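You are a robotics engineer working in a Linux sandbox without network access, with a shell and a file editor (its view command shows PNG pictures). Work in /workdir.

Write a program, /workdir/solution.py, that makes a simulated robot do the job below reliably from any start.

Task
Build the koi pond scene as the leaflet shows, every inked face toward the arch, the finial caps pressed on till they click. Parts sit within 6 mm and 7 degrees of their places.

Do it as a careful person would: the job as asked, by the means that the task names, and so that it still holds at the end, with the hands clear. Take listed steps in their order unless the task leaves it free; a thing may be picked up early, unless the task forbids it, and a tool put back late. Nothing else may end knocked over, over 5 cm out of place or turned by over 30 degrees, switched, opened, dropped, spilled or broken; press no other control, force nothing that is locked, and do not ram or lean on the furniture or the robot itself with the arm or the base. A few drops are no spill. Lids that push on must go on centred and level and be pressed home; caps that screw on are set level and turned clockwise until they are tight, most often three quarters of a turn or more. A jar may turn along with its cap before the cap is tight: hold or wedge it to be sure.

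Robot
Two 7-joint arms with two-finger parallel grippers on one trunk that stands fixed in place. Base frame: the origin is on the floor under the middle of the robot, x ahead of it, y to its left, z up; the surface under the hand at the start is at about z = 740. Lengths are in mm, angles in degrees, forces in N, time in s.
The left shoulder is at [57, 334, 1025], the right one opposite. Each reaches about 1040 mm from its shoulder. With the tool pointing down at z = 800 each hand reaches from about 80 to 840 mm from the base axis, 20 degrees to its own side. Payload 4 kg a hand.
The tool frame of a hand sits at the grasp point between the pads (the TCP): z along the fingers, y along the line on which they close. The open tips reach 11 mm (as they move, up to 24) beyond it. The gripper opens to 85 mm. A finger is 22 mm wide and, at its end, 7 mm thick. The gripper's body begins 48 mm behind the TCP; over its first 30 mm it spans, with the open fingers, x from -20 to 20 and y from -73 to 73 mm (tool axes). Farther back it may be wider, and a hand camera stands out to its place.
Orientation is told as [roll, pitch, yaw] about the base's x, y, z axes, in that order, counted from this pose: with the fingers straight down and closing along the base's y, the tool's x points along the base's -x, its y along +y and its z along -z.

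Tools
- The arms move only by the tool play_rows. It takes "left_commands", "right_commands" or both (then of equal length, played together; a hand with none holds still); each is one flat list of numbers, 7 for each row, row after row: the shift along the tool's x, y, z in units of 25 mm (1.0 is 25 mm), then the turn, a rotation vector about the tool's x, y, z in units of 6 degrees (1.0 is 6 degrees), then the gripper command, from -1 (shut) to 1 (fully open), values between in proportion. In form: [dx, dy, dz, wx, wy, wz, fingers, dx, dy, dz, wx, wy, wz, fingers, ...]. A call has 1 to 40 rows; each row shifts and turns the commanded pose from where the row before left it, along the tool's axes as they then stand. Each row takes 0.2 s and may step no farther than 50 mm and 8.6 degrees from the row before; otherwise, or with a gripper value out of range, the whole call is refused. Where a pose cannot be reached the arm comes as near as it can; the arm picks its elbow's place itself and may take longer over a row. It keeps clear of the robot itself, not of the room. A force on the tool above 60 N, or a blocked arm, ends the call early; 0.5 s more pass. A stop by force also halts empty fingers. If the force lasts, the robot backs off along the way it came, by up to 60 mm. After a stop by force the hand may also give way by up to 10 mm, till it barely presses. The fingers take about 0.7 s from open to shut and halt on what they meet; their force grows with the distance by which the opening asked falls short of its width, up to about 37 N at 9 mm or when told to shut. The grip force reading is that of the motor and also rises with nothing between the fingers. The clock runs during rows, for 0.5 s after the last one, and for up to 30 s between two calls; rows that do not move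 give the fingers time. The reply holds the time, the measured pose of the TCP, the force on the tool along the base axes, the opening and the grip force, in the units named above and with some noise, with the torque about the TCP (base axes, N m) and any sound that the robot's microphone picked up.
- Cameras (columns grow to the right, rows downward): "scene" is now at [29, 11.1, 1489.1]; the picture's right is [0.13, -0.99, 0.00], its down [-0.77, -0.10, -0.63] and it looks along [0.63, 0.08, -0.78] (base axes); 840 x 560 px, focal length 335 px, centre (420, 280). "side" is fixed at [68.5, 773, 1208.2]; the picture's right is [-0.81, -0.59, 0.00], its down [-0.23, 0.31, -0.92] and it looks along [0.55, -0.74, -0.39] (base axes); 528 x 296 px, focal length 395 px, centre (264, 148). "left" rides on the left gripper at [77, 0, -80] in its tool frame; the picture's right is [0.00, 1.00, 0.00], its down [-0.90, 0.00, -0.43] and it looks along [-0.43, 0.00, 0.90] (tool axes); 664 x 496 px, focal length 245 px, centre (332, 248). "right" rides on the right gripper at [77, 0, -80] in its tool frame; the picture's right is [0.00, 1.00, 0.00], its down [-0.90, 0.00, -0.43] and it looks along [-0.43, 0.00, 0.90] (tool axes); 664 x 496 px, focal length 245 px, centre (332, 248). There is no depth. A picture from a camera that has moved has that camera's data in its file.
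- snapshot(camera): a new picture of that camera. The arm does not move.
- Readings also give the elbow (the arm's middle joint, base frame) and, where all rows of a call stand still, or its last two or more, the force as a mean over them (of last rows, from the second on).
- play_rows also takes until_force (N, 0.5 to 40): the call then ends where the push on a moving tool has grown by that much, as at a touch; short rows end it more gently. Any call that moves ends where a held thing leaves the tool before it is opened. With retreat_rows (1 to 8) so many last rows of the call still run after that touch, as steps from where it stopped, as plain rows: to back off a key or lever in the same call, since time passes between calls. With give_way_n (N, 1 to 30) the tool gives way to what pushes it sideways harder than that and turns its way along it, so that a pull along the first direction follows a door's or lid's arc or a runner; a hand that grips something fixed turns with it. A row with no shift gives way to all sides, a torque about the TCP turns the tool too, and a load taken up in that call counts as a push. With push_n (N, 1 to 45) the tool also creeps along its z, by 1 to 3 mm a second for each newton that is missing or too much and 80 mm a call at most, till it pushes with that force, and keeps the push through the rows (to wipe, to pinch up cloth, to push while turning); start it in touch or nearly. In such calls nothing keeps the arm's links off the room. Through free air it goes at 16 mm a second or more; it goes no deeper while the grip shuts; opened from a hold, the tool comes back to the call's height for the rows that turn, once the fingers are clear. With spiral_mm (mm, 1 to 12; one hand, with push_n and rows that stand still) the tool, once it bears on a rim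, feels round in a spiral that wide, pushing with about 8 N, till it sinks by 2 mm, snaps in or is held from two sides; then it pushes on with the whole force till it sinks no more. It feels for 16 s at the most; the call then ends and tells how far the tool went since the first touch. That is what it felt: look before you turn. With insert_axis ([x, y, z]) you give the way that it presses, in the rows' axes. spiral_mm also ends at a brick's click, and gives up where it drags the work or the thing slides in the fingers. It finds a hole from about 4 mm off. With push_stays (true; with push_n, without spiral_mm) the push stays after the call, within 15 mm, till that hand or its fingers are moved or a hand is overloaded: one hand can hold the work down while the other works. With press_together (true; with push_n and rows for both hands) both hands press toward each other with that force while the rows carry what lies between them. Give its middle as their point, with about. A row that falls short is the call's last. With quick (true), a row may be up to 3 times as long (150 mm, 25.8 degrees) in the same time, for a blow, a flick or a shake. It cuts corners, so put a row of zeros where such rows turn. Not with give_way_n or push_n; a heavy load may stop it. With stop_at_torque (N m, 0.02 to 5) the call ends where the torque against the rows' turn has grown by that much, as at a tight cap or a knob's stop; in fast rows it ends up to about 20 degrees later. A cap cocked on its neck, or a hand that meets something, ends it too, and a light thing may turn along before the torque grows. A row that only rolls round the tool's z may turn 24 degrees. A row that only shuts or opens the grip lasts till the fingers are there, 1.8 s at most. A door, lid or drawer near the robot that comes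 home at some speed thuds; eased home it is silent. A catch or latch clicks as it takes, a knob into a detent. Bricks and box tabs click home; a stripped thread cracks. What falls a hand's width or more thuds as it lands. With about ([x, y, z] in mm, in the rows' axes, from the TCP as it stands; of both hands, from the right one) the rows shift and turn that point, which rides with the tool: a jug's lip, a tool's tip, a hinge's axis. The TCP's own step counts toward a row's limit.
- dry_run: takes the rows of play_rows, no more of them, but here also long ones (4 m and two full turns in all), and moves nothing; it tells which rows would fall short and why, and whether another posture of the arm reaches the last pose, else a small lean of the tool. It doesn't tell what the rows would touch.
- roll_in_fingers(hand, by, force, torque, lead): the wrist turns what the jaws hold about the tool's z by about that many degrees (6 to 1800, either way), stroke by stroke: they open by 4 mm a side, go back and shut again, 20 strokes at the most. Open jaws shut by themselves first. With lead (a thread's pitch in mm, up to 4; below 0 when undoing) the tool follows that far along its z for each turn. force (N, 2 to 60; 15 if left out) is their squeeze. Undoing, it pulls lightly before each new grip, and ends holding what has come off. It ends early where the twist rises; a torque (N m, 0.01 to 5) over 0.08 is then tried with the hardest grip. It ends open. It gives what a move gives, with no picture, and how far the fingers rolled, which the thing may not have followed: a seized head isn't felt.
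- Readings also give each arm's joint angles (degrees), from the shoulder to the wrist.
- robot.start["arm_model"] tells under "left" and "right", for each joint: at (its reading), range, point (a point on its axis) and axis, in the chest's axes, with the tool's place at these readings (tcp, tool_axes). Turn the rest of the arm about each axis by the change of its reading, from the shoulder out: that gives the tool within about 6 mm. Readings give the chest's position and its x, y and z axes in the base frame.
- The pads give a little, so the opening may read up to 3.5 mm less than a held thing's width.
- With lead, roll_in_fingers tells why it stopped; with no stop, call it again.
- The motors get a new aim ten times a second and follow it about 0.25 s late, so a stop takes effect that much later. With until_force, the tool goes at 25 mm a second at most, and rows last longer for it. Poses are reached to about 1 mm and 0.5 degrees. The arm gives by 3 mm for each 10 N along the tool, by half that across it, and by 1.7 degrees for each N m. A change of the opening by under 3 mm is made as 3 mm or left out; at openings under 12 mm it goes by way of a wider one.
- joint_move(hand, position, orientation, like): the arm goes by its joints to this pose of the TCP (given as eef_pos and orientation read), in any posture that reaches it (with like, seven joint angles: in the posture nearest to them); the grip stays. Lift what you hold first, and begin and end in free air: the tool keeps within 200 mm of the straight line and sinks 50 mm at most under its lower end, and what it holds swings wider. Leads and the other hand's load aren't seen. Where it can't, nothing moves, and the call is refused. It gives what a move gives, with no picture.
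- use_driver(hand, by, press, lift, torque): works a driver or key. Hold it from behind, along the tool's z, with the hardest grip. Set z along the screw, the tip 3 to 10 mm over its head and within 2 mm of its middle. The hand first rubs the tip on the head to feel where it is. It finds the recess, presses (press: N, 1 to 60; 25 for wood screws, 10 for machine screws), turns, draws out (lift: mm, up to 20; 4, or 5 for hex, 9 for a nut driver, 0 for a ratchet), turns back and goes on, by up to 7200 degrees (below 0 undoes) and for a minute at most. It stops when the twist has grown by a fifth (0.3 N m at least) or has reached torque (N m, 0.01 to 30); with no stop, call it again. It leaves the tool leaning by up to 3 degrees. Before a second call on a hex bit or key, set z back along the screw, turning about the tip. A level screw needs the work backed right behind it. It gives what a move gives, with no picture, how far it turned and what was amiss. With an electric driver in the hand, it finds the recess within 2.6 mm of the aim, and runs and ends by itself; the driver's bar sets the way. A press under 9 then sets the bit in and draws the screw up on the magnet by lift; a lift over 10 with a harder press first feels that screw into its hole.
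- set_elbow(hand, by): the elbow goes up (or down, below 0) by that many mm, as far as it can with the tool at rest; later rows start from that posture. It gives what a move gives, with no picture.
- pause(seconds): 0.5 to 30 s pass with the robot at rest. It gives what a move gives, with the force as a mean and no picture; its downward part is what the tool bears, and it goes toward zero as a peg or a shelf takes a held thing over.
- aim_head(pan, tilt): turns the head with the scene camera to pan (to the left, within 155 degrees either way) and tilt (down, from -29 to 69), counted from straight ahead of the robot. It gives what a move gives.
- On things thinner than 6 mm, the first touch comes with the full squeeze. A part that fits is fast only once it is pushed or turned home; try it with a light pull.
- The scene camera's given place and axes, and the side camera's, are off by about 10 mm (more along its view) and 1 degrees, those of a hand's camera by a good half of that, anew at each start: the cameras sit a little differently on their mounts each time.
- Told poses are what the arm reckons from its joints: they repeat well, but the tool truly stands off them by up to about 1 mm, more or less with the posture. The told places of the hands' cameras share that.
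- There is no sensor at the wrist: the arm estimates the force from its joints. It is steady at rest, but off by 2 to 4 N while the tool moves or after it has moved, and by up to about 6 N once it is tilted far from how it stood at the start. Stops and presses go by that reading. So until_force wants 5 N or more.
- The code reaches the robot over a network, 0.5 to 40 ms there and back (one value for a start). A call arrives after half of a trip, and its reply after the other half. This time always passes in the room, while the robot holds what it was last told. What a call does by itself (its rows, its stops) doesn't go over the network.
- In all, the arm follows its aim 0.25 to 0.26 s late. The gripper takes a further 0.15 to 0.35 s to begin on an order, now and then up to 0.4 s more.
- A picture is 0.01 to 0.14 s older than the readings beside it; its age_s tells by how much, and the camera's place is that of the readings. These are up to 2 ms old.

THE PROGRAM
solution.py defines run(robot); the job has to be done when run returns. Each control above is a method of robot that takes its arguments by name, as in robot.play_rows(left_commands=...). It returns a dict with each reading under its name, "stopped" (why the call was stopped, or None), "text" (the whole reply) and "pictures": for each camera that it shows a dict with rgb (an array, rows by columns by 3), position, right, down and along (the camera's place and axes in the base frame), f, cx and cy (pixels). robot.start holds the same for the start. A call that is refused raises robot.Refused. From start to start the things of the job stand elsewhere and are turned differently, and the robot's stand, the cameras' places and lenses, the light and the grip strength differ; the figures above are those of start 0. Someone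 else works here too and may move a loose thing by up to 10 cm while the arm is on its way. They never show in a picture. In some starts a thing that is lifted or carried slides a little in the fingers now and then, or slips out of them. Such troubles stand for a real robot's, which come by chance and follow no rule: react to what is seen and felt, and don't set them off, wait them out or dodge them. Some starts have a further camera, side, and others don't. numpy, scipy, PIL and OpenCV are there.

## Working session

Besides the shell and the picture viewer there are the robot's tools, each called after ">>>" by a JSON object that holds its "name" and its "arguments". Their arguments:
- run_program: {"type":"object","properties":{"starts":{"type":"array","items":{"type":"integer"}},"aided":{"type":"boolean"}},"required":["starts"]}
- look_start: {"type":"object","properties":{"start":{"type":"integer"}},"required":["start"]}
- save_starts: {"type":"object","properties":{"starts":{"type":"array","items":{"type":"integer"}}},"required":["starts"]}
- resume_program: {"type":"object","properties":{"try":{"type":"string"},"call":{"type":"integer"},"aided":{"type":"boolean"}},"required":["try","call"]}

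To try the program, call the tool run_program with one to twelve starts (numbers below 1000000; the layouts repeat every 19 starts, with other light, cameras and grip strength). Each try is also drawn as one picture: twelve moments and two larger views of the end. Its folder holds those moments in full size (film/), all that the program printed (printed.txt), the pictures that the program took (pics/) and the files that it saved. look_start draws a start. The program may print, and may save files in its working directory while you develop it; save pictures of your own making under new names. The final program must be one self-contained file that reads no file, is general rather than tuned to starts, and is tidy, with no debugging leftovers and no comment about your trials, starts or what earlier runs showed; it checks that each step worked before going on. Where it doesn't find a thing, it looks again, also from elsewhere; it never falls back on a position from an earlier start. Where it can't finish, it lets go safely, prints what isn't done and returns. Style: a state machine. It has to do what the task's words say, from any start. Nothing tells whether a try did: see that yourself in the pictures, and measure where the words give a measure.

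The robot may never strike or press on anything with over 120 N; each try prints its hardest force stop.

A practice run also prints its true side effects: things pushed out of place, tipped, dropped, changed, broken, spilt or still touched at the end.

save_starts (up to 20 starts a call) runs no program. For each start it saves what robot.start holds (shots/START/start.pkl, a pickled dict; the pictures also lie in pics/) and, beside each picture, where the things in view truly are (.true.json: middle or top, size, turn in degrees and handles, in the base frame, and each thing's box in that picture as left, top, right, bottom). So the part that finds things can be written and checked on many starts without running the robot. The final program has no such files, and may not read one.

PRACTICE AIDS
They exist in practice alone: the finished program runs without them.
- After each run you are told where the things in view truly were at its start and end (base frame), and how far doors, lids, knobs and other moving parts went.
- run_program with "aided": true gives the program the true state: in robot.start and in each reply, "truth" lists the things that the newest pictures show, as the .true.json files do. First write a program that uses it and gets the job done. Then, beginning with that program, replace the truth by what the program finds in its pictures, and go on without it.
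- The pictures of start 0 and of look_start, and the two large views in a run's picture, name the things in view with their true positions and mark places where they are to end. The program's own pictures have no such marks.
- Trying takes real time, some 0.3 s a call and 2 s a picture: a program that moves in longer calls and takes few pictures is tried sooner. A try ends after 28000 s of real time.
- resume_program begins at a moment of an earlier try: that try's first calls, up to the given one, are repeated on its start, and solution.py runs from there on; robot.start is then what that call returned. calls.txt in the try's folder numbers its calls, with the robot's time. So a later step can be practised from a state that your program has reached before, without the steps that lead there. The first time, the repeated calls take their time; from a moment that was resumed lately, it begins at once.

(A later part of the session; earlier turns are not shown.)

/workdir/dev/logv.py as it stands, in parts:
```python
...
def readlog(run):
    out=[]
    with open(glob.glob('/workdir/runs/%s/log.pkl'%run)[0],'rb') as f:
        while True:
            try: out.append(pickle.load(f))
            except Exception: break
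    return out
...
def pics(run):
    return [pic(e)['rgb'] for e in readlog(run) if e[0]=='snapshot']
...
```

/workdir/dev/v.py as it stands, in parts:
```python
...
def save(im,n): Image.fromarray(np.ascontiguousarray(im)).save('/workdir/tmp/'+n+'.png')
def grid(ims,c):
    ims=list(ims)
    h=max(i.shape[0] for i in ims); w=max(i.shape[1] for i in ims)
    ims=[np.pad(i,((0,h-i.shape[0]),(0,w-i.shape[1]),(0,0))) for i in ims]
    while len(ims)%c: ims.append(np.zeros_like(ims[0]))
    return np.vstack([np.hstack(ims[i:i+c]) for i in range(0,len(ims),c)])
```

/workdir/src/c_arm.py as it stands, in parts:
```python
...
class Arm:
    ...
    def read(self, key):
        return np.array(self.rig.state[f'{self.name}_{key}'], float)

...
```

```bash
cd /workdir; sed -n '/LOCATE right cap/,$p' runs/019_start11/notes.txt | grep -v "no route" | cut -c1-215 | head -90; sed -n '/LOCATE right cap/,$p' runs/019_start3/notes.txt | grep "seek\|RECOV" | cut -c1-200; cd dev; python - <<'EOF'
from sk import *
for e in readlog('019_start15')[300:311]:
    print(e[0], e[2][:300] if isinstance(e[2],str) else e[2]['text'][:200].replace('\n',' ') if e[0]=='dry_run' else '')
ims=[]
for r in '019_start11','019_start15','019_start3':
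    N=open('/workdir/runs/%s/notes.txt'%r).read().split('match leaflet')[0]; n=int(N.split('#')[-1].split()[0]); ims.append(pics(r)[n-1][::-1,::-1])
save(grid(ims,3),'a')
EOF
```

```text
 245  304.3 LOCATE right cap  real 564
 250  311.6   look right #46 85 94 [514.99 100.87 768.27  -0.19] err [ 0.61 -0.98 -0.16] q [  5  69 -55  40  44  94 143]
 257  319.2   look right #47 165 185 [514.99 100.79 768.26  -0.2 ] err [ 0.45 -0.8  -0.28] q [-20  72 -85  81  72  76 174]
 257  319.2     seek cap 2 0.66 [ 133.01 -219.16  -20.63  -42.94   82.37   42.94] low -10.3 real 590
 257  319.2 PLAN right cap  real 590
 257  319.2   plan right usual w 19.4 off 0 tips [ 5.91  0.   12.76] z [-0.12 -0.17 -0.98] part [ 133.01 -219.16  -20.63  -42.94   82.37   42.94]
 257  319.2 PICK right cap  real 590
 267  339.7     joint_move right {} None [] F [-0.6, 0.7, 0.6] op 84.8 z 1088.6 q [-48   1 -42  99   8  90  34]
 273  348.0   look right #48 16 18 [514.99 100.79 768.26  -0.2 ] err [ 0.45 -0.89 -0.07] q [ 15  70 -36  35  38  93  20]
 273  348.0     match cap 1 0.55 [ 133.33 -218.03  -20.63  -40.37   83.28   40.37]
 275  351.4     play_rows right {'until_force': 12} None [] F [-1.7, 1.8, 3.7] op 28.5 z 765.9 q [ 14  74 -35  38  38  86  16]
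 276  352.9     grip right 0 20.0 40.9
 277  354.2 CONSIDER right cap [ 119.16  210.36 -129.32 -105.16   36.69  105.53] real 638
 277  354.2   about 105
 277  354.2 CARRY right cap [-169.55 -172.35 -129.32   41.64   82.67  -41.3 ] real 638
 281  362.1 FEEL right cap [-0.31 -1.24 23.02  0.3  -0.21 -0.14] real 655
 283  363.1   look right #49 88 97 [514.96 100.86 768.31  -0.2 ] err [ 0.77 -0.6  -0.39] q [-37  95 -89 102  23  41  76]
 285  366.7     play_rows right {'until_force': 6} stopped in row 8 (right hand): the force on the tool changed by as much as was asked; the  [] F [-1.1, -0.8, -0.1] op 20.0 z 930.6 q [-37  96 -88 102  24  41  77]
 288  370.7     play_rows right {'until_force': 6} stopped in row 7 (right hand): the force on the tool changed by as much as was asked; the  [] F [-0.9, -0.5, 1.7] op 20.0 z 930.8 q [-37  96 -89 102  24  42  77]
 291  374.7     play_rows right {'until_force': 6} stopped in row 7 (right hand): the force on the tool changed by as much as was asked; the  [] F [-1.0, -0.7, 0.2] op 20.0 z 930.5 q [-37  96 -88 102  24  40  77]
 296  380.1     play_rows right {'until_force': 6} stopped in row 7 (right hand): the force on the tool changed by as much as was asked; the  [] F [-1.4, -0.4, 0.9] op 20.0 z 930.3 q [-38  96 -88 103  23  40  77]
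 300  384.8     play_rows right {'until_force': 6} stopped in row 7 (right hand): the force on the tool changed by as much as was asked; the  [] F [-1.7, -0.3, -0.3] op 20.0 z 930.5 q [-37  96 -88 101  23  42  77]
 304  389.4     play_rows right {'until_force': 6} stopped in row 7 (right hand): the force on the tool changed by as much as was asked; the  [] F [0.1, -1.4, 0.4] op 20.0 z 930.7 q [-38  96 -88 102  23  42  78]
 307  393.3     play_rows right {'until_force': 6} stopped in row 7 (right hand): the force on the tool changed by as much as was asked; the  [] F [0.3, -0.6, 0.4] op 20.0 z 930.2 q [-38  96 -88 103  23  41  78]
 314  399.9     play_rows right {'until_force': 6} stopped in row 6 (right hand): the force on the tool changed by as much as was asked; the  [] F [-0.1, -1.0, 0.2] op 20.0 z 930.6 q [-37  95 -88 102  23  42  78]
 317  404.1     play_rows right {'until_force': 6} stopped in row 7 (right hand): the force on the tool changed by as much as was asked; the  [] F [-0.3, -0.8, 0.6] op 20.0 z 930.5 q [-37  95 -88 103  23  40  78]
 320  408.1     play_rows right {'until_force': 6} stopped in row 7 (right hand): the force on the tool changed by as much as was asked; the  [] F [-0.5, -0.6, 0.1] op 20.0 z 930.8 q [-36  95 -88 102  22  41  78]
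 326  414.5     play_rows right {'until_force': 6} stopped in row 6 (right hand): the force on the tool changed by as much as was asked; the  [] F [-0.1, -1.7, 0.2] op 20.0 z 930.7 q [-38  95 -88 102  22  42  78]
 330  419.6     play_rows right {'until_force': 6} stopped in row 7 (right hand): the force on the tool changed by as much as was asked; the  [] F [-0.8, -1.5, 0.1] op 20.0 z 930.4 q [-36  95 -88 102  22  40  78]
 331  420.7 RECOVER right cap the right cap does not find its peg [ 5.96 -0.42 23.15  0.1  -0.   -0.11] real 759
 331  420.7 SET_DOWN right cap [ 5.96 -0.42 23.15  0.1  -0.   -0.11] real 759
 336  441.8     play_rows right {'until_force': 6} stopped in row 11 (right hand): the force on the tool changed by as much as was asked; the [] F [-0.8, 1.8, 1.0] op 20.0 z 775.0 q [ 48  69 -48  59  58  76  56]
 337  443.1     grip right 29.5 30.0 0.0
 338  444.4 LOCATE right cap  real 806
 347  456.5   look left #50 118 144 [514.97 100.82 768.32  -0.2 ] err [-0.34 -0.44 -0.11] q [-30  59 -84 112  53  76 106]
 352  461.3   look left #51 211 243 [515.05 100.76 768.31  -0.21] err [-0.89 -0.17  0.17] q [ -8  35 -68 122  52  62  34]
 352  461.3     seek cap 2 0.59 [-139.34  111.66  -13.44  -38.39   83.93   38.39] low -3.1 real 831
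 352  461.3 SEARCH right cap  real 831
 359  470.2   look right #52 126 136 [515.05 100.74 768.31  -0.2 ] err [ 0.75 -0.01 -0.  ] q [  6  37 -75 100  37  73  90]
 359  470.2     seek cap 1 0.96 [-140.02  109.08  -10.3   -42.51   82.53   42.51] low 0.0 real 843
 359  470.2 LOCATE right cap  real 843
 365  477.4   look left #53 116 144 [515.08 100.7  768.31  -0.2 ] err [-0.44 -0.62 -0.19] q [-31  60 -91 110  52  82 104]
 369  481.1   look left #54 212 243 [515.11 100.69 768.31  -0.21] err [-0.73 -0.36  0.19] q [-10  38 -71 121  54  65  33]
 369  481.1     seek cap 2 0.57 [-139.52  111.23  -12.89  -39.55   83.55   39.55] low -2.6 real 860
 369  481.1 SEARCH right cap  real 860
 375  489.2   look right #55 122 132 [515.09 100.67 768.31  -0.21] err [ 0.84 -0.15  0.07] q [  6  36 -74 100  36  73  91]
 375  489.2     seek cap 1 0.96 [-139.75  108.84  -10.3   -44.23   81.89   44.23] low -0.0 real 872
 375  489.2 LOCATE right cap  real 872
 381  495.9   look left #56 113 147 [515.11 100.65 768.31  -0.22] err [-0.45 -0.63 -0.09] q [-31  60 -91 110  53  83 104]
 385  499.8   look left #57 216 243 [515.12 100.65 768.31  -0.22] err [-0.67 -0.42  0.08] q [-10  38 -72 122  55  66  32]
 385  499.8     seek cap 2 0.58 [-139.36  111.47  -13.54  -39.48   83.58   39.48] low -3.2 real 892
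 385  499.8 SEARCH right cap  real 892
 391  507.1   look right #58 121 131 [515.13 100.64 768.31  -0.21] err [ 0.8  -0.08  0.05] q [  6  35 -72 100  35  72  92]
 391  507.1     seek cap 1 0.96 [-139.94  109.09  -10.3   -42.92   82.38   42.92] low 0.0 real 902
 391  507.1 LOCATE right cap  real 902
 397  513.8   look left #59 115 141 [515.13 100.63 768.32  -0.21] err [-0.36 -0.57 -0.1 ] q [-31  58 -89 110  51  81 106]
 401  517.5   look left #60 216 243 [515.13 100.65 768.31  -0.21] err [-0.49 -0.61  0.3 ] q [-10  37 -70 122  53  64  34]
 401  517.5     seek cap 2 0.57 [-139.15  111.08  -13.28  -40.77   83.14   40.77] low -3.0 real 919
 401  517.5 SEARCH right cap  real 919
 407  525.1   look right #61 126 135 [515.13 100.64 768.31  -0.21] err [ 0.8  -0.18  0.08] q [  6  34 -72 100  34  72  93]
 407  525.1     seek cap 1 0.95 [-140.01  108.87  -10.3   -43.08   82.32   43.08] low -0.0 real 931
 411  528.8   look right #62 0 16 [515.13 100.64 768.31  -0.21] err [ 1.14 -0.22 -0.13] q [ 41  64 -60  56  34  84  94]
 415  533.0   look right #63 177 195 [515.13 100.62 768.31  -0.21] err [ 1.26 -0.06  0.13] q [ 40  51 -64  92  61  63 114]
 419  536.4   look right #64 111 237 [515.13 100.62 768.31  -0.21] err [ 1.08 -0.03 -0.02] q [ 72  53 -42  79  63  79  51]
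 432  548.2     joint_move right {} None [] F [-1.3, 1.2, 1.0] op 84.8 z 1088.1 q [-32  -3 -23 102   3  83  59]
 436  554.3   look right #65 68 97 [515.12 100.6  768.31  -0.21] err [ 1.34 -0.14 -0.  ] q [ 56  56 -48  60  41  82  27]
 436  554.3     seek cap 4 0.37 [-151.69  116.32   -9.34  -29.3     4.04  169.78] low 7.4 real 981
 436  554.3     seek cap 4 0.25 [-168.28   39.52   86.2   -83.11  130.61   16.78] low 82.8 real 986
 442  571.2   look left #66 60 83 [515.11 100.6  768.31  -0.21] err [-0.03 -0.75  0.09] q [-47  69 -93 102  55  98 124]
 446  574.7   look left #67 0 20 [515.11 100.6  768.31  -0.21] err [-0.16 -0.61  0.04] q [-46  44 -88 131  63  69  47]
 450  578.3   look left #68 125 166 [515.12 100.59 768.32  -0.21] err [-0.09 -0.49  0.03] q [ -61   61 -103  128   64   80  110]
 454  581.5   look left #69 120 231 [515.12 100.58 768.32  -0.21] err [-0.02 -0.45 -0.12] q [ -70   79 -116  128   67   91  172]
 454  581.5     seek cap 4 0.13 [-147.58  147.73   15.86  -30.26  145.21   -0.98] low 13.4 real 1033
 454  581.5     seek cap 4 0.19 [-132.34  174.09   98.53  -80.16  143.48   -4.51] low 93.3 real 1037
 458  595.8   look right #70 126 145 [515.09 100.54 768.34  -0.21] err [ 1.13 -0.34 -0.11] q [ 18  64 -74  63  43  92 103]
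 463  601.5   look right #71 206 229 [515.09 100.54 768.34  -0.22] err [ 1.   -0.65 -0.01] q [  7  58 -83 105  70  68 125]
 469  607.5   look right #72 232 262 [515.1  100.55 768.35  -0.21] err [ 0.92 -0.38  0.12] q [ 39  49 -60 107  77  75  47]
 475  613.9   look right #73 207 225 [515.07 100.52 768.36  -0.22] err [ 1.14 -0.28 -0.19] q [ 36  55 -57  74  52  85  31]
 475  613.9     seek cap 4 0.35 [-25.24  43.11  -6.32 -57.    90.84  66.68] low 2.0 real 1083
 475  613.9     seek cap 4 0.21 [-66.2    9.51  37.68 -57.47  64.28  56.93] low 48.2 real 1087
 483  634.3   look left #74 240 244 [515.12 100.5  768.33  -0.23] err [-0.55 -0.99  0.29] q [-20  72 -86  73  58 103 125]
 489  642.4   look left #75 81 120 [515.12 100.49 768.32  -0.23] err [-0.56 -0.73  0.24] q [  2  39 -59 102  54  75  44]
 495  649.2   look left #76 216 263 [515.14 100.48 768.32  -0.23] err [-0.21 -0.94 -0.03] q [-38  34 -87 131  69  53  88]
 502  656.4   look left #77 180 231 [515.15 100.47 768.32  -0.23] err [-0.34 -0.76  0.22] q [ -56   67 -100  118   68   66  170]
 502  656.4     seek cap 4 0.49 [ 70.67  53.7   -9.19  54.78  37.85 -92.35] low 2.5 real 1159
 502  656.4     seek cap 4 0.31 [-24.54  62.36  56.81 -42.84 124.46  21.05] low 59.5 real 1164
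 502  656.4 RECOVER right cap the right cap is not to be seen  real 1164
 502  656.4 LOCATE right cap  real 1164
 507  670.4   look left #78 90 116 [515.16 100.45 768.32  -0.23] err [-0.54 -0.77  0.11] q [-28  53 -78  98  38  84 122]
 512  675.1   look left #79 213 238 [515.16 100.45 768.31  -0.23] err [-0.51 -0.47  0.31] q [ -6  29 -57 122  46  56  46]
 267  320.2     seek cap 2 0.85 [ 133.86 -242.93  -19.41  101.54   40.95 -101.54] low -9.1 real 584
 267  320.2 RECOVER right cap there is no way to hold the right cap  real 585
 283  329.8     seek cap 2 0.82 [ 133.9  -242.89  -19.55  101.48   41.03 -101.48] low -9.3 real 601
 283  329.8 RECOVER right cap there is no way to hold the right cap  real 602
 299  339.2     seek cap 2 0.79 [ 133.83 -242.81  -19.33  101.33   41.2  -101.33] low -9.0 real 618
 299  339.2 RECOVER right cap there is no way to hold the right cap  real 619
 315  348.1     seek cap 2 0.81 [ 134.09 -243.17  -19.53  103.5    38.61 -103.5 ] low -9.2 real 636
 315  348.1 RECOVER right cap there is no way to hold the right cap  real 637
play_rows 
play_rows 
play_rows 
play_rows 
dry_run right hand would fall short: row 4, 5, 6, 7, 8 (row 4: joint 6, 7 at its end (1 is at the shoulder); short by 31.0 mm and 11.0 degrees; another posture of the arm reaches the last pose)
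dry_run right hand would fall short: row 4, 5, 6, 7 (row 4: joint 6, 7 at its end (1 is at the shoulder); short by 61.0 mm and 29.0 degrees; another posture of the arm reaches the last pose)
dry_run every row is in reach
play_rows 
play_rows 
play_rows 
joint_move it found no way there; nothing moved
```

View /workdir/tmp/a.png

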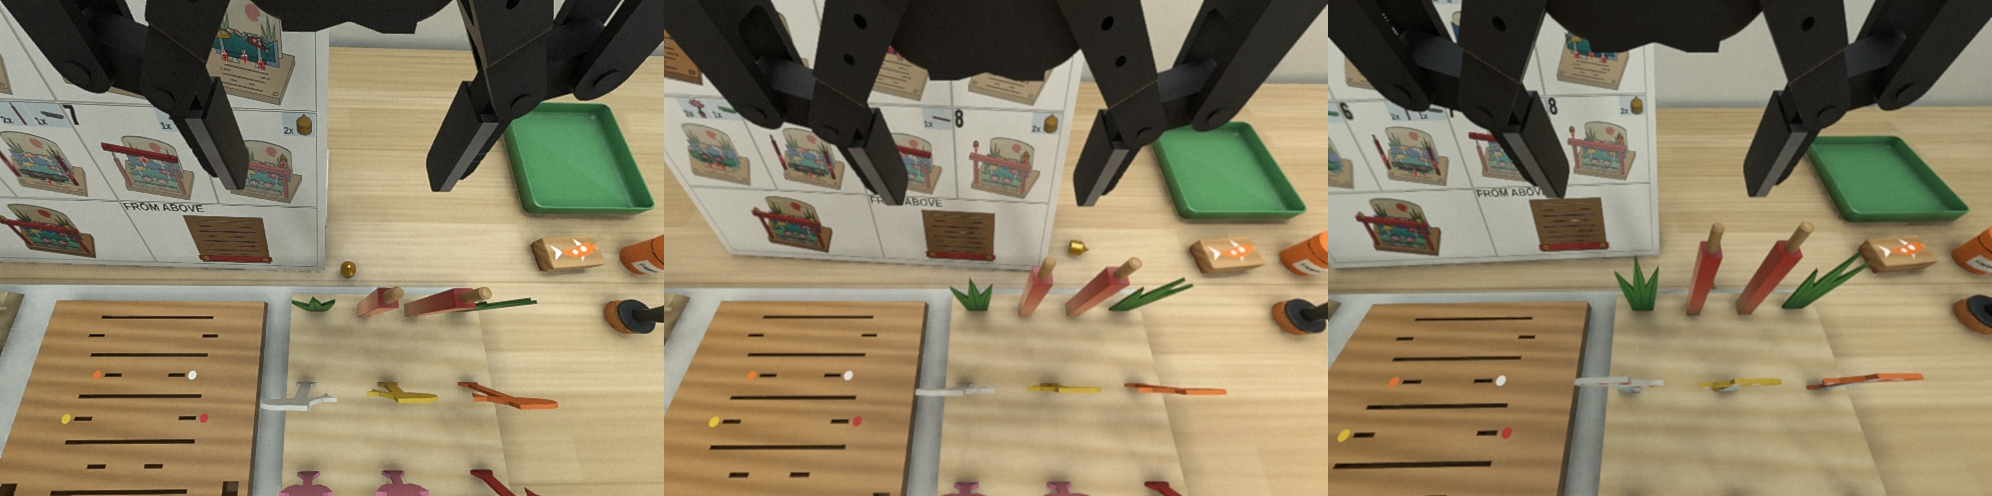

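```bash
cd /workdir; wc -l src/*.py; cat src/a_geo.py src/b_vis.py
```

```text
   109 src/a_geo.py
   253 src/b_vis.py
   199 src/c_arm.py
   297 src/d_models.py
   272 src/d_parts.py
   398 src/e_scene.py
   140 src/f_eyes.py
   422 src/g_job.py
  2090 total
"""Builds the koi pond scene with two arms.

Lengths are in mm, angles in degrees. Poses are 4x4 matrices in the robot's base frame.
One hand carries a part while the camera of the other hand measures how it hangs over its place.
"""
import collections
import functools
import itertools
from types import SimpleNamespace

import cv2
import numpy as np
from scipy.spatial import ConvexHull, cKDTree
from scipy.spatial.transform import Rotation

inv = np.linalg.inv
norm = np.linalg.norm


# ---------------------------------------------------------------- geometry

def turn(v):
    """Rotation matrix (or matrices) of a rotation vector."""
    return Rotation.from_rotvec(np.array(v, float), degrees=True).as_matrix()


def turn_of(R):
    """Rotation vector of a rotation matrix or a pose."""
    return Rotation.from_matrix(R[:3, :3]).as_rotvec(degrees=True)


def frame(p=(0, 0, 0), R=np.eye(3)):
    T = np.eye(4)
    T[:3, :3], T[:3, 3] = R, p
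    return T


def twist(v):
    """Pose (or poses) of a shift v[:3] and a rotation vector v[3:]."""
    v = np.asarray(v, float)
    T = np.zeros(v.shape[:-1] + (4, 4))
    T[..., :3, :3], T[..., :3, 3], T[..., 3, 3] = turn(v[..., 3:]), v[..., :3], 1
    return T


def shift(x=0.0, y=0.0, z=0.0):
    return frame((x, y, z))


def spin(x=0.0, y=0.0, z=0.0):
    return frame(R=turn((x, y, z)))


def put(T, X):
    """Points X as seen from outside the frame (or frames) T."""
    return np.asarray(X, float) @ np.swapaxes(T[..., :3, :3], -1, -2) + (T[..., None, :3, 3] if T.ndim > 2 else T[:3, 3])


def unit(v):
    return v / np.maximum(norm(v, axis=-1, keepdims=True), 1e-9)


def span(low, high, step):
    return np.linspace(low, high, int(round((high - low) / step)) + 1)


def mesh(*axes):
    """All combinations of the values on the axes, one to a row."""
    return np.stack(np.meshgrid(*[np.atleast_1d(a).astype(float) for a in axes], indexing='ij'), -1).reshape(-1, len(axes))


def between(A, B, t):
    """The pose that share of the way from A to B."""
    return frame(A[:3, 3] + t * (B[:3, 3] - A[:3, 3]), A[:3, :3] @ turn(t * turn_of(inv(A) @ B)))


def apart(A, B):
    """The distance and the angle between two poses."""
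    return norm(A[:3, 3] - B[:3, 3]), norm(turn_of(inv(A) @ B))


def box_cloud(box, step):
    """Points on a box, which is given by its low and its high corner."""
    X = mesh(*[span(low, high, min(step, high - low)) for low, high in zip(*box)])
    return X[((X == box[0]) | (X == box[1])).any(1)]


def box_gap(boxes, X, most):
    """The least distance from points to boxes, up to a bound; it is below 0 if a point lies within."""
    X = X[((X > boxes[:, 0].min(0) - most) & (X < boxes[:, 1].max(0) + most)).all(1)]
    outside = np.maximum(boxes[:, :1] - X, X - boxes[:, 1:])
    return (norm(np.maximum(outside, 0), axis=2) + np.minimum(outside.max(2), 0)).min(initial=most)


def boxes_hide(boxes, eye, X):
    """Which of the points lie behind any of the boxes."""
    d = np.where(np.abs(X - eye) < 1e-6, 1e-6, X - eye)
    a, b = (boxes[:, :1] - eye) / d, (boxes[:, 1:] - eye) / d
    near, far = np.minimum(a, b).max(2), np.maximum(a, b).min(2)
    return ((near < far) & (near > 0) & (near < 1)).any(0)


DOWN = frame(R=np.diag([-1.0, 1.0, -1.0]))    # the tool with its fingers straight down


class Trouble(Exception):
    """A step did not work."""


# ---------------------------------------------------------------- pictures

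class View:
    """A picture with its camera's pose."""

    def __init__(self, picture):
        u, _, vt = np.linalg.svd(np.array([picture['right'], picture['down'], picture['along']], float).T)
        self.told = self.pose = frame(picture['position'], u @ vt)
        self.rgb = np.asarray(picture['rgb'], np.float32)
        self.f, self.centre = picture['f'], np.array([picture['cx'], picture['cy']]) - 0.5
        self.white = np.full(3, 155.0)        # the mat's colour
        self.hands = []                       # the hands' inverse poses and boxes when it was taken

    @property
    def eye(self):
        return self.pose[:3, 3]

    def project(self, X, pose=None):
        q = put(inv(self.pose if pose is None else pose), X)
        return self.centre + self.f * q[..., :2] / np.maximum(q[..., 2:], 1.0)

    def inside(self, pixels, margin=3):
        return ((pixels > margin) & (pixels < np.array(self.rgb.shape[1::-1]) - 1 - margin)).all(-1)

    def pick(self, pixels, image=None, method=cv2.INTER_LINEAR):
        """The image's values at a two-dimensional array of pixels."""
        return cv2.remap(self.rgb if image is None else image, np.clip(pixels, -9, 9999).astype(np.float32), None, method)

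    def colours(self, X):
        """The colours at a two-dimensional array of points, where the mat's is (100, 100, 100)."""
        return self.pick(self.project(X)) * np.float32(100 / self.white)

    def edges(self, X, along, outward, reach, channel=None):
        """Looks for an edge up to `reach` pixels to either side of each point.

        `channel` weighs the colours so that they rise outward; without it any change of colour counts.
        Gives the pixels, the outward directions in the picture, the edges' offsets and their strengths.
        """
        pixels = self.project(X)
        t = unit(self.project(X + 0.1 * along) - pixels)
        n = t[:, ::-1] * (1, -1)
        n *= np.where(((self.project(X + 0.1 * outward) - pixels) * n).sum(1) < 0, -1, 1)[:, None]
        steps = span(-reach - 0.75, reach + 0.75, 0.25)
        line = pixels[:, None] + steps[None, :, None] * n[:, None]
        profile = np.mean([self.pick(line + k * t[:, None], method=cv2.INTER_CUBIC) for k in (-0.6, 0, 0.6)], 0)
        slope = profile[:, 4:] - profile[:, :-4]
        slope = norm(slope, axis=2) if channel is None else (slope * channel[:, None]).sum(2)
        peaks = (slope[:, 1:-1] >= slope[:, :-2]) & (slope[:, 1:-1] >= slope[:, 2:])
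        i = np.argmax(np.where(peaks, slope[:, 1:-1], 0) * np.exp(-0.5 * (steps[3:-3] / reach) ** 2), 1)
        k = np.arange(len(i))
        before, top, after = slope[k, i], slope[k, i + 1], slope[k, i + 2]
        offset = steps[i + 3] + 0.125 * np.clip((before - after) / np.minimum(before - 2 * top + after, -1e-6), -1, 1)
        return pixels, n, offset, top * peaks[k, i] * self.inside(pixels, reach + 2)


def robust_fit(residuals, start, information, mean, rounds=4):
    """Least squares with a Gaussian prior that sets outliers aside; gives the answer and its information."""
    x = np.array(start, float)
    r = residuals(x)
    J = np.stack([(residuals(x + 0.01 * e) - r) / 0.01 for e in np.eye(len(x))], 1)
    for k in range(rounds + 1):
        weight = 1 / (1 + (r / (1.0 if k > 1 else 3.0)) ** 2)
        H = information + J.T @ (J * weight[:, None])
        x -= np.linalg.solve(H, J.T @ (weight * r) + information @ (x - mean))
        r = residuals(x)
    return x, H


# ---------------------------------------------------------------- the base and the calibration

PITCH = 19.0                                  # between the rows of slots; row 0 is at the back
BASE_SIZE = np.array([188.0, 230.0, 20.0])
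SOCKETS = [(-76.0, 99.0), (-76.0, -99.0)]
HOLES = ([((4 - row) * PITCH, 0.0, 3.7, 121.2) for row in range(0, 9, 2)]
         + [((4 - row) * PITCH, s * y, 3.7, 17.2) for row, y in ((1, 60), (3, 32), (5, 50), (7, 26)) for s in (1, -1)]
         + [(x, y, 14.8, 14.8) for x, y in SOCKETS])


def hole_edges():
    """Points on the rims of the base's holes, in facing pairs, with their outward directions and their holes."""
    rows = []
    for k, (x, y, dx, dy) in enumerate(HOLES):
        for t in span(-0.5, 0.5, 1 / max(4, dy // 9))[1:-1]:
            rows += [(x + s * dx / 2, y + t * dy, 0, s, 0, 0, k) for s in (1, -1)]
        for t in (-0.25, 0, 0.25) if dx > 10 else (0, 0):
            rows += [(x + t * dx, y + s * dy / 2, 0, 0, s, 0, k) for s in (1, -1)]
    rows = np.array(rows, float)
    return rows[:, :3], rows[:, 3:6], rows[:, 6].astype(int)


def border_edges():
    """Points on the border of the base's top, with their outward directions."""
    N = np.repeat([[1.0, 0, 0], [-1, 0, 0], [0, 1, 0], [0, -1, 0]], 14, 0)
    t = np.tile(span(-0.92, 0.92, 1.84 / 13), 4)[:, None]
    return (N + t * np.cross(N, (0, 0, 1))) * BASE_SIZE / 2, N


def find_base(view, top):
    """The base's rough pose from its pattern of slots, or None; `top` is about the height of its top."""
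    best, scale = (0.55, None), 2.0
    filled = cv2.morphologyEx(view.rgb, cv2.MORPH_CLOSE, np.ones((9, 9), np.uint8))
    wood = (filled[..., 0] > 1.3 * filled[..., 2] + 10) & (filled[..., 1] > 0.55 * filled[..., 0])
    slots = np.clip(np.log((filled[..., 0] + 10) / (view.rgb[..., 0] + 10)) - 0.1, 0, 0.5) * wood
    pattern = np.zeros((1200, 1200), np.float32)
    for x, y, dx, dy in HOLES:
        cv2.rectangle(pattern, np.int32(4 * np.array([y - dy / 2, x - dx / 2]) + 600), np.int32(4 * np.array([y + dy / 2, x + dx / 2]) + 599), 1.0, -1)
    pattern = cv2.GaussianBlur(cv2.resize(pattern, (150, 150), interpolation=cv2.INTER_AREA), (0, 0), 0.8)
    xs, ys = span(200, 1000, scale), span(-500, 500, scale)
    for z in top + span(-30, 30, 10):
        floor = cv2.GaussianBlur(view.pick(view.project(mesh(xs, ys, z)).reshape(len(xs), len(ys), 2), slots), (0, 0), 0.6)
        floor += 0.03 * (np.indices(floor.shape).sum(0) % 2).astype(np.float32)   # so that bare ground scores low
        for yaw in span(-24, 24, 2):
            turned = cv2.warpAffine(pattern, cv2.getRotationMatrix2D((74.5, 74.5), -yaw, 1), (150, 150))[22:128, 15:135]
            _, score, _, (j, i) = cv2.minMaxLoc(cv2.matchTemplate(floor, turned, cv2.TM_CCOEFF_NORMED))
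            if score > best[0]:
                best = score, np.array([xs[i] + 52.5 * scale, ys[j] + 59.5 * scale, z, yaw])
    return best[1]


class Tracker:
    """A Kalman filter for the base's place and for what is amiss in the told poses.

    For each arm it holds the camera's error on its mount, the offsets of the seven joints, and
    a small remainder that lasts only while the arm stays near its posture.
    """
    MOUNT, JOINTS, REMAINDER = np.arange(6), np.arange(6, 13), np.arange(13, 19)
    BASE = np.arange(38, 42)
    SPREAD = np.array([4.0] * 3 + [0.6] * 3 + [0.12] * 7 + [0.25] * 3 + [0.04] * 3)

    def __init__(self):
        self.x = np.zeros(42)
        self.P = np.diag(np.r_[self.SPREAD, self.SPREAD, np.ones(4)] ** 2)
        self.postures = {}
        self.placed = False
        self.filled = set()                   # holes that hold a part
        self.hidden = lambda view, X: np.zeros(len(X), bool)
        self.whites = {}                      # the mat's colour in each camera
        self.support = self.expected = 0      # how many edges agreed in the last picture, and how many should have

    @staticmethod
    def base_at(v):
        return shift(*v[:3]) @ spin(z=v[3])

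    @property
    def base(self):
        return self.base_at(self.x[self.BASE])

    @property
    def agrees(self):
        """Whether the last picture showed the base where it is thought to be."""
        return self.support >= max(20, 0.5 * self.expected)

    @property
    def lost(self):
        """Whether the last picture should have shown the base well, but did not."""
        return self.expected > 50 and self.support < 0.25 * self.expected

    def place_base(self, v):
        self.x[self.BASE], self.placed = v, True
        self.P[self.BASE, :] = self.P[:, self.BASE] = 0
        self.loosen(8.0, 2.0)
        self.P[40, 40] = 10.0 ** 2

    def loosen(self, distance, angle):
        """The base may have slid."""
        self.P[self.BASE, self.BASE] += np.array([distance, distance, 0, angle]) ** 2

    def follow(self, arm):
        """Lets the remainder fade as the arm changes its posture; gives the arm's place in the state."""
        first, q = 19 * (arm.side < 0), arm.read('joint angles')
        keep = np.exp(-(norm(q - self.postures.setdefault(arm.name, q)) / 40) ** 2)
        if keep < 0.9:
            i = first + self.REMAINDER
            self.x[i] *= keep
            self.P[i, :] *= keep
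            self.P[:, i] *= keep
            self.P[i, i] += (1 - keep ** 2) * self.SPREAD[self.REMAINDER] ** 2
            self.postures[arm.name] = q
        return first

    def error_of(self, v, joints, tcp):
        points, axes = joints
        offsets, remainder = v[self.JOINTS], v[self.REMAINDER]
        d = np.radians(offsets) @ np.cross(axes, tcp - points) + remainder[:3]
        return frame(tcp + d, turn(offsets @ axes + remainder[3:])) @ frame(-tcp)

    def arm_error(self, arm):
        first = self.follow(arm)
        return self.error_of(self.x[first:first + 19], arm.joints(), arm.read('eef_pos'))

    def measure(self, view, base, reach):
        """The base's edges in a picture: points in the base's frame, their pixels and their directions there,
        and how many points should have been in sight."""
        X, N, hole = hole_edges()
        border, out = border_edges()
        facing = ((put(inv(base), view.eye) - border) * out).sum(1) > 0
        border[facing, 2] = -BASE_SIZE[2]
        channel = np.vstack([np.tile([0.7, 0.3, 0], (len(X), 1)), np.tile([-1.0, 0, 1], (len(border), 1))])
        m, X, N = len(X), np.vstack([X, border]), np.vstack([N, out]) @ base[:3, :3].T
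        pixels, n, offset, strength = view.edges(put(base, X), np.cross(N, (0, 0, 1)), N, reach, channel)
        beside = view.pick((pixels + (offset + np.r_[np.full(m, 2.0), np.full(len(X) - m, -2.5)])[:, None] * n)[None])[0]
        in_sight = view.inside(pixels, reach + 2) & ~self.hidden(view, put(base, X))
        in_sight[:m] &= ~np.isin(hole, list(self.filled))
        good = in_sight & (strength > 0.09 * beside[:, 0] + 2) & (beside[:, 0] > 1.15 * beside[:, 2] + 5)
        good[:m] = np.repeat(good[:m].reshape(-1, 2).all(1), 2)
        offset[:m] -= np.repeat(offset[:m].reshape(-1, 2).mean(1), 2)
        offset[m:] += np.where(facing, 0.7, 0.15)     # shade makes the border seem to lie farther in
        return X[good], (pixels + offset[:, None] * n)[good], n[good], in_sight.sum()

    def update(self, arm, view):
        """Fits the base in a picture and sets the picture's true pose."""
        first = self.follow(arm)
        joints, tcp = arm.joints(), arm.read('eef_pos')
        marks = mesh((-60, 60), (-60, 60), 0)

        def camera(x):
            v = x[first:first + 19]
            return self.error_of(v, joints, tcp) @ view.told @ twist(v[self.MOUNT])

        def corners(x):
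            return view.project(put(self.base_at(x[self.BASE]), marks), camera(x)).ravel()

        view.pose, view.white = camera(self.x), self.whites.get(arm.name, view.white)
        self.support = self.expected = 0
        if not self.placed:
            return
        x, information = self.x, inv(self.P)
        J = np.stack([(corners(x + 0.01 * e) - corners(x)) / 0.01 for e in np.eye(42)], 1)
        doubt = np.sqrt(np.diag(J @ self.P @ J.T).max())
        rough = find_base(view, x[40]) if doubt > 3 else None
        if rough is not None:
            seen = view.project(put(self.base_at(rough), marks)).ravel()
            x, _ = robust_fit(lambda x: (corners(x) - seen) / 3, x, information, self.x)
        for reach in [r for r in (6, 4) if r < 3 * doubt] + [3, 2, 1.5]:
            view.pose = camera(x)
            X, pixels, n, self.expected = self.measure(view, self.base_at(x[self.BASE]), reach)
            if len(X) < 12:
                break

            def residuals(x):
                return ((view.project(put(self.base_at(x[self.BASE]), X), camera(x)) - pixels) * n).sum(1) / (0.2 * reach)
            x, H = robust_fit(residuals, x, information, self.x)
        else:
            self.support = int((np.abs(residuals(x)) < 1.5).sum())
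        if self.agrees:
            self.x, self.P = x, inv(H)
        view.pose = camera(self.x)
        if self.agrees and self.support > 150 and arm.name not in self.whites:
            border, out = border_edges()
            mat = view.pick(view.project(put(self.base, border + 12 * out - (0, 0, BASE_SIZE[2])))[None])[0]
            view.white = self.whites[arm.name] = np.median(mat[mat[:, 2] >= np.median(mat[:, 2])], 0)
```

```bash
cd /workdir; cat src/c_arm.py
```

```text
# ---------------------------------------------------------------- arms

TIP = 24.0                                    # from the grasp point to the shut fingertips
OPEN = 85.0
WRIST = 309.0                                 # from the grasp point back to the wrist's centre
REACH = (270.0, 734.0)                        # usable distances from the shoulder to the wrist's centre
CAMERA = frame((77, 0, -80), turn((0, -25.3, 0)) @ turn((0, 0, 90)))   # a hand camera in the tool frame
EASY = np.array([-5.0, 35, -40, 80, 25, 70, 120])                      # joint angles with the elbow up and out


def tip_at(opening):
    """How far the fingertips reach beyond the grasp point; they swing on links of 57 mm."""
    return TIP - 57 + np.sqrt(57 ** 2 - (opening / 2 - 6) ** 2)


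def hand_boxes(opening):
    """Boxes that hold the hand, as their low and high corners in the tool frame."""
    h, tip = opening / 2, tip_at(opening)
    boxes = [((-20, -40, -80), (20, 40, -48)), ((-38, -45, -120), (38, 45, -80)), ((38, -47, -122), (100, 47, -78)),
             ((-47, -47, -165), (80, 47, -120)), ((-50, -50, -360), (50, 50, -165))]
    for x, inner, outer, back, front in ((11, h, h + 7.5, tip - 38, tip), (7.5, h, h + 13, tip - 38, tip - 4),
                                         (15, h, h + 28, tip - 44, tip - 38), (20, 0.7 * h, h + 36, tip - 54, tip - 44),
                                         (20, 0.5 * h, h + 41, tip - 65, tip - 54), (20, 0.3 * h, h + 48, tip - 77, tip - 65),
                                         (20, 0, 62 + 0.26 * h, -80, tip - 77)):
        outer = min(outer, 73)
        boxes += [((-x, inner, back), (x, outer, front)), ((-x, -outer, back), (x, -inner, front))]
    return np.array(boxes, float)


def hand_cloud(opening, step, margin=0):
    return np.vstack([box_cloud(box + [[-margin], [margin]], step) for box in hand_boxes(opening)])


def looking(point, distance, elevation, azimuth):
    """The tool pose at which the hand camera faces a point; at azimuth 0 it looks along x."""
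    level = frame(R=np.array([[0, 0, 1], [1, 0, 0], [0, 1, 0]], float))
    return frame(point) @ spin(z=azimuth) @ spin(y=elevation) @ shift(-distance) @ level @ inv(CAMERA)


class Arm:
    """One arm: its readings, its calibrated pose and its moves."""

    def __init__(self, rig, name):
        self.rig, self.name = rig, name
        self.side = 1 if name == 'left' else -1
        self.model = {key: np.array(rig.robot.start['arm_model'][name][key], float)
                      for key in ('at', 'range', 'point', 'axis', 'tcp', 'tool_axes')}
        self.chest = frame(rig.state['chest position'], np.array(rig.state['chest axes'], float).T)
        self.aim = self.told
        self.width = self.opening             # the opening that is asked for

    def read(self, key):
        return np.array(self.rig.state[f'{self.name}_{key}'], float)

    @property
    def opening(self):
        return float(self.read('opening'))

    @property
    def told(self):
        R = Rotation.from_euler('xyz', self.read('orientation'), degrees=True).as_matrix()
        return frame(self.read('eef_pos'), R) @ DOWN

    @property
    def error(self):
        """What turns a told pose into the true one, in the present posture."""
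        return self.rig.tracker.arm_error(self)

    @property
    def pose(self):
        return self.error @ self.told

    def chain(self, q):
        """The tool's pose at these joint angles, a point on each joint's axis, and the axes."""
        T, points, axes = self.chest, [], []
        turns = turn(unit(self.model['axis']) * (q - self.model['at'])[:, None])
        for point, axis, R in zip(self.model['point'], unit(self.model['axis']), turns):
            points.append(put(T, point))
            axes.append(T[:3, :3] @ axis)
            T = T @ frame(point - R @ point, R)
        return T @ frame(self.model['tcp'], self.model['tool_axes'].T), np.array(points), np.array(axes)

    def joints(self):
        return self.chain(self.read('joint angles'))[1:]

    def posture(self, T, q):
        """Joint angles near q that reach a pose, and how many degrees they keep from their limits; -1 if there are none."""
        low, high = self.model['range'].T
        for k in range(40):
            tool, points, axes = self.chain(q)
            miss = np.r_[T[:3, 3] - tool[:3, 3], 5 * turn_of(T @ inv(tool))]
            if k > 8 and norm(miss) < 1:
                return q, np.minimum(q - low, high - q).min()
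            J = np.vstack([np.radians(np.cross(axes, tool[:3, 3] - points)).T, 5 * axes.T])
            undo = J.T @ inv(J @ J.T + 0.02 * np.eye(6))
            ease = np.clip(low + 30 - q, 0, None) - np.clip(q - high + 30, 0, None) + (EASY - q) * np.eye(7)[2] * 0.3
            step = undo @ miss + (ease - undo @ J @ ease) * (k < 20)
            q = np.clip(q + step / max(1, np.abs(step).max() / 25), low, high)
        return q, -1.0

    def best_posture(self, T):
        """The posture with the elbow up that reaches a pose most easily."""
        seeds = [np.r_[EASY[:4], wrist] for wrist in ((25, 70, 120), (25, 70, 0), (25, 70, -120), (-60, -50, 120), (-60, -50, -60))]
        return max((self.posture(T, q) for q in seeds), key=lambda found: min(found[1], 25) - 0.03 * norm((found[0] - EASY)[:6]))

    def slack(self, T):
        """How far the wrist stays inside its reach at this tool pose."""
        distance = norm(put(T, (0, 0, -WRIST)) - put(self.chest, (57, 334 * self.side, 0)))
        return min(distance - REACH[0], REACH[1] - distance)

    def rows(self, start, targets, step, angle):
        """Rows that lead the tool along straight lines through told poses."""
        rows = []
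        for target in targets:
            d, w = target[:3, 3] - start[:3, 3], turn_of(inv(start) @ target)
            n = int(max(1, np.ceil(norm(d) / step), np.ceil(norm(w) / angle)))
            for i in range(n):
                R = start[:3, :3] @ turn(w * i / n)
                rows.append([*(R.T @ d / n / 25), *(w / n / 6), np.clip(2 * self.width / OPEN - 1, -1, 1)])
            start = target
        return rows

    def commands(self, rows):
        return {f'{self.name}_commands': [float(v) for row in rows for v in row]}

    def play(self, rows, **options):
        """Plays rows; False if the robot stopped them."""
        for i in range(0, len(rows), 40):
            if self.rig.call('play_rows', **self.commands(rows[i:i + 40]), **options)['stopped']:
                self.aim = self.told
                return False
        return True

    def go(self, target, step=40.0, angle=8.0, **options):
        """Moves straight to a true pose; False if the robot stopped on the way or fell short."""
        target = inv(self.error) @ target
        rows, self.aim = self.rows(self.aim, [target], step, angle), target
        done = self.play(rows, **options)
        distance, angle = apart(self.aim, self.told)
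        if distance > 5 or angle > 2.5:
            self.aim = self.told
            return False
        return done

    def steer(self, target, **options):
        """Like go, but makes up for how far the arm now stands off its aim."""
        self.aim = self.told
        return self.go(target, **options)

    def swing(self, target, like):
        """Goes to a pose by the joints, into a posture like the given one."""
        angles = Rotation.from_matrix((target @ DOWN)[:3, :3]).as_euler('xyz', degrees=True)
        try:
            stopped = self.rig.call('joint_move', hand=self.name, position=target[:3, 3].tolist(),
                                    orientation=angles.tolist(), like=[float(v) for v in like])['stopped']
        except self.rig.robot.Refused:
            return False
        self.aim = self.told
        return not stopped

    def can_go(self, targets):
        if min(self.slack(T) for T in targets) < -2:
            return False
        try:
            return 'fall short' not in self.rig.robot.dry_run(**self.commands(self.rows(self.aim, targets, 1000, 45)))['text']
        except self.rig.robot.Refused:
            return False

    def grip(self, width):
        self.width = width
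        self.play(self.rows(self.aim, [self.aim] * 2, 1, 1))

    def look(self):
        """A picture from this hand, which also refines the calibration and the base's place."""
        self.rig.call('pause', seconds=0.5)
        view = View(self.rig.robot.snapshot(camera=self.name)['pictures'][self.name])
        view.hands = [(inv(arm.pose), hand_boxes(arm.opening)) for arm in self.rig.arms]
        self.rig.tracker.update(self, view)
        return view


class Rig:
    """The robot with its latest readings."""

    def __init__(self, robot):
        self.robot, self.state = robot, robot.start
        self.left, self.right = self.arms = Arm(self, 'left'), Arm(self, 'right')
        self.tracker = Tracker()
        self.clicks = 0

    def call(self, tool, **arguments):
        self.state = getattr(self.robot, tool)(**arguments)
        self.clicks += any(sound in self.state['text'] for sound in ('click', 'snap'))
        return self.state

    def other(self, arm):
        return self.right if arm is self.left else self.left
```

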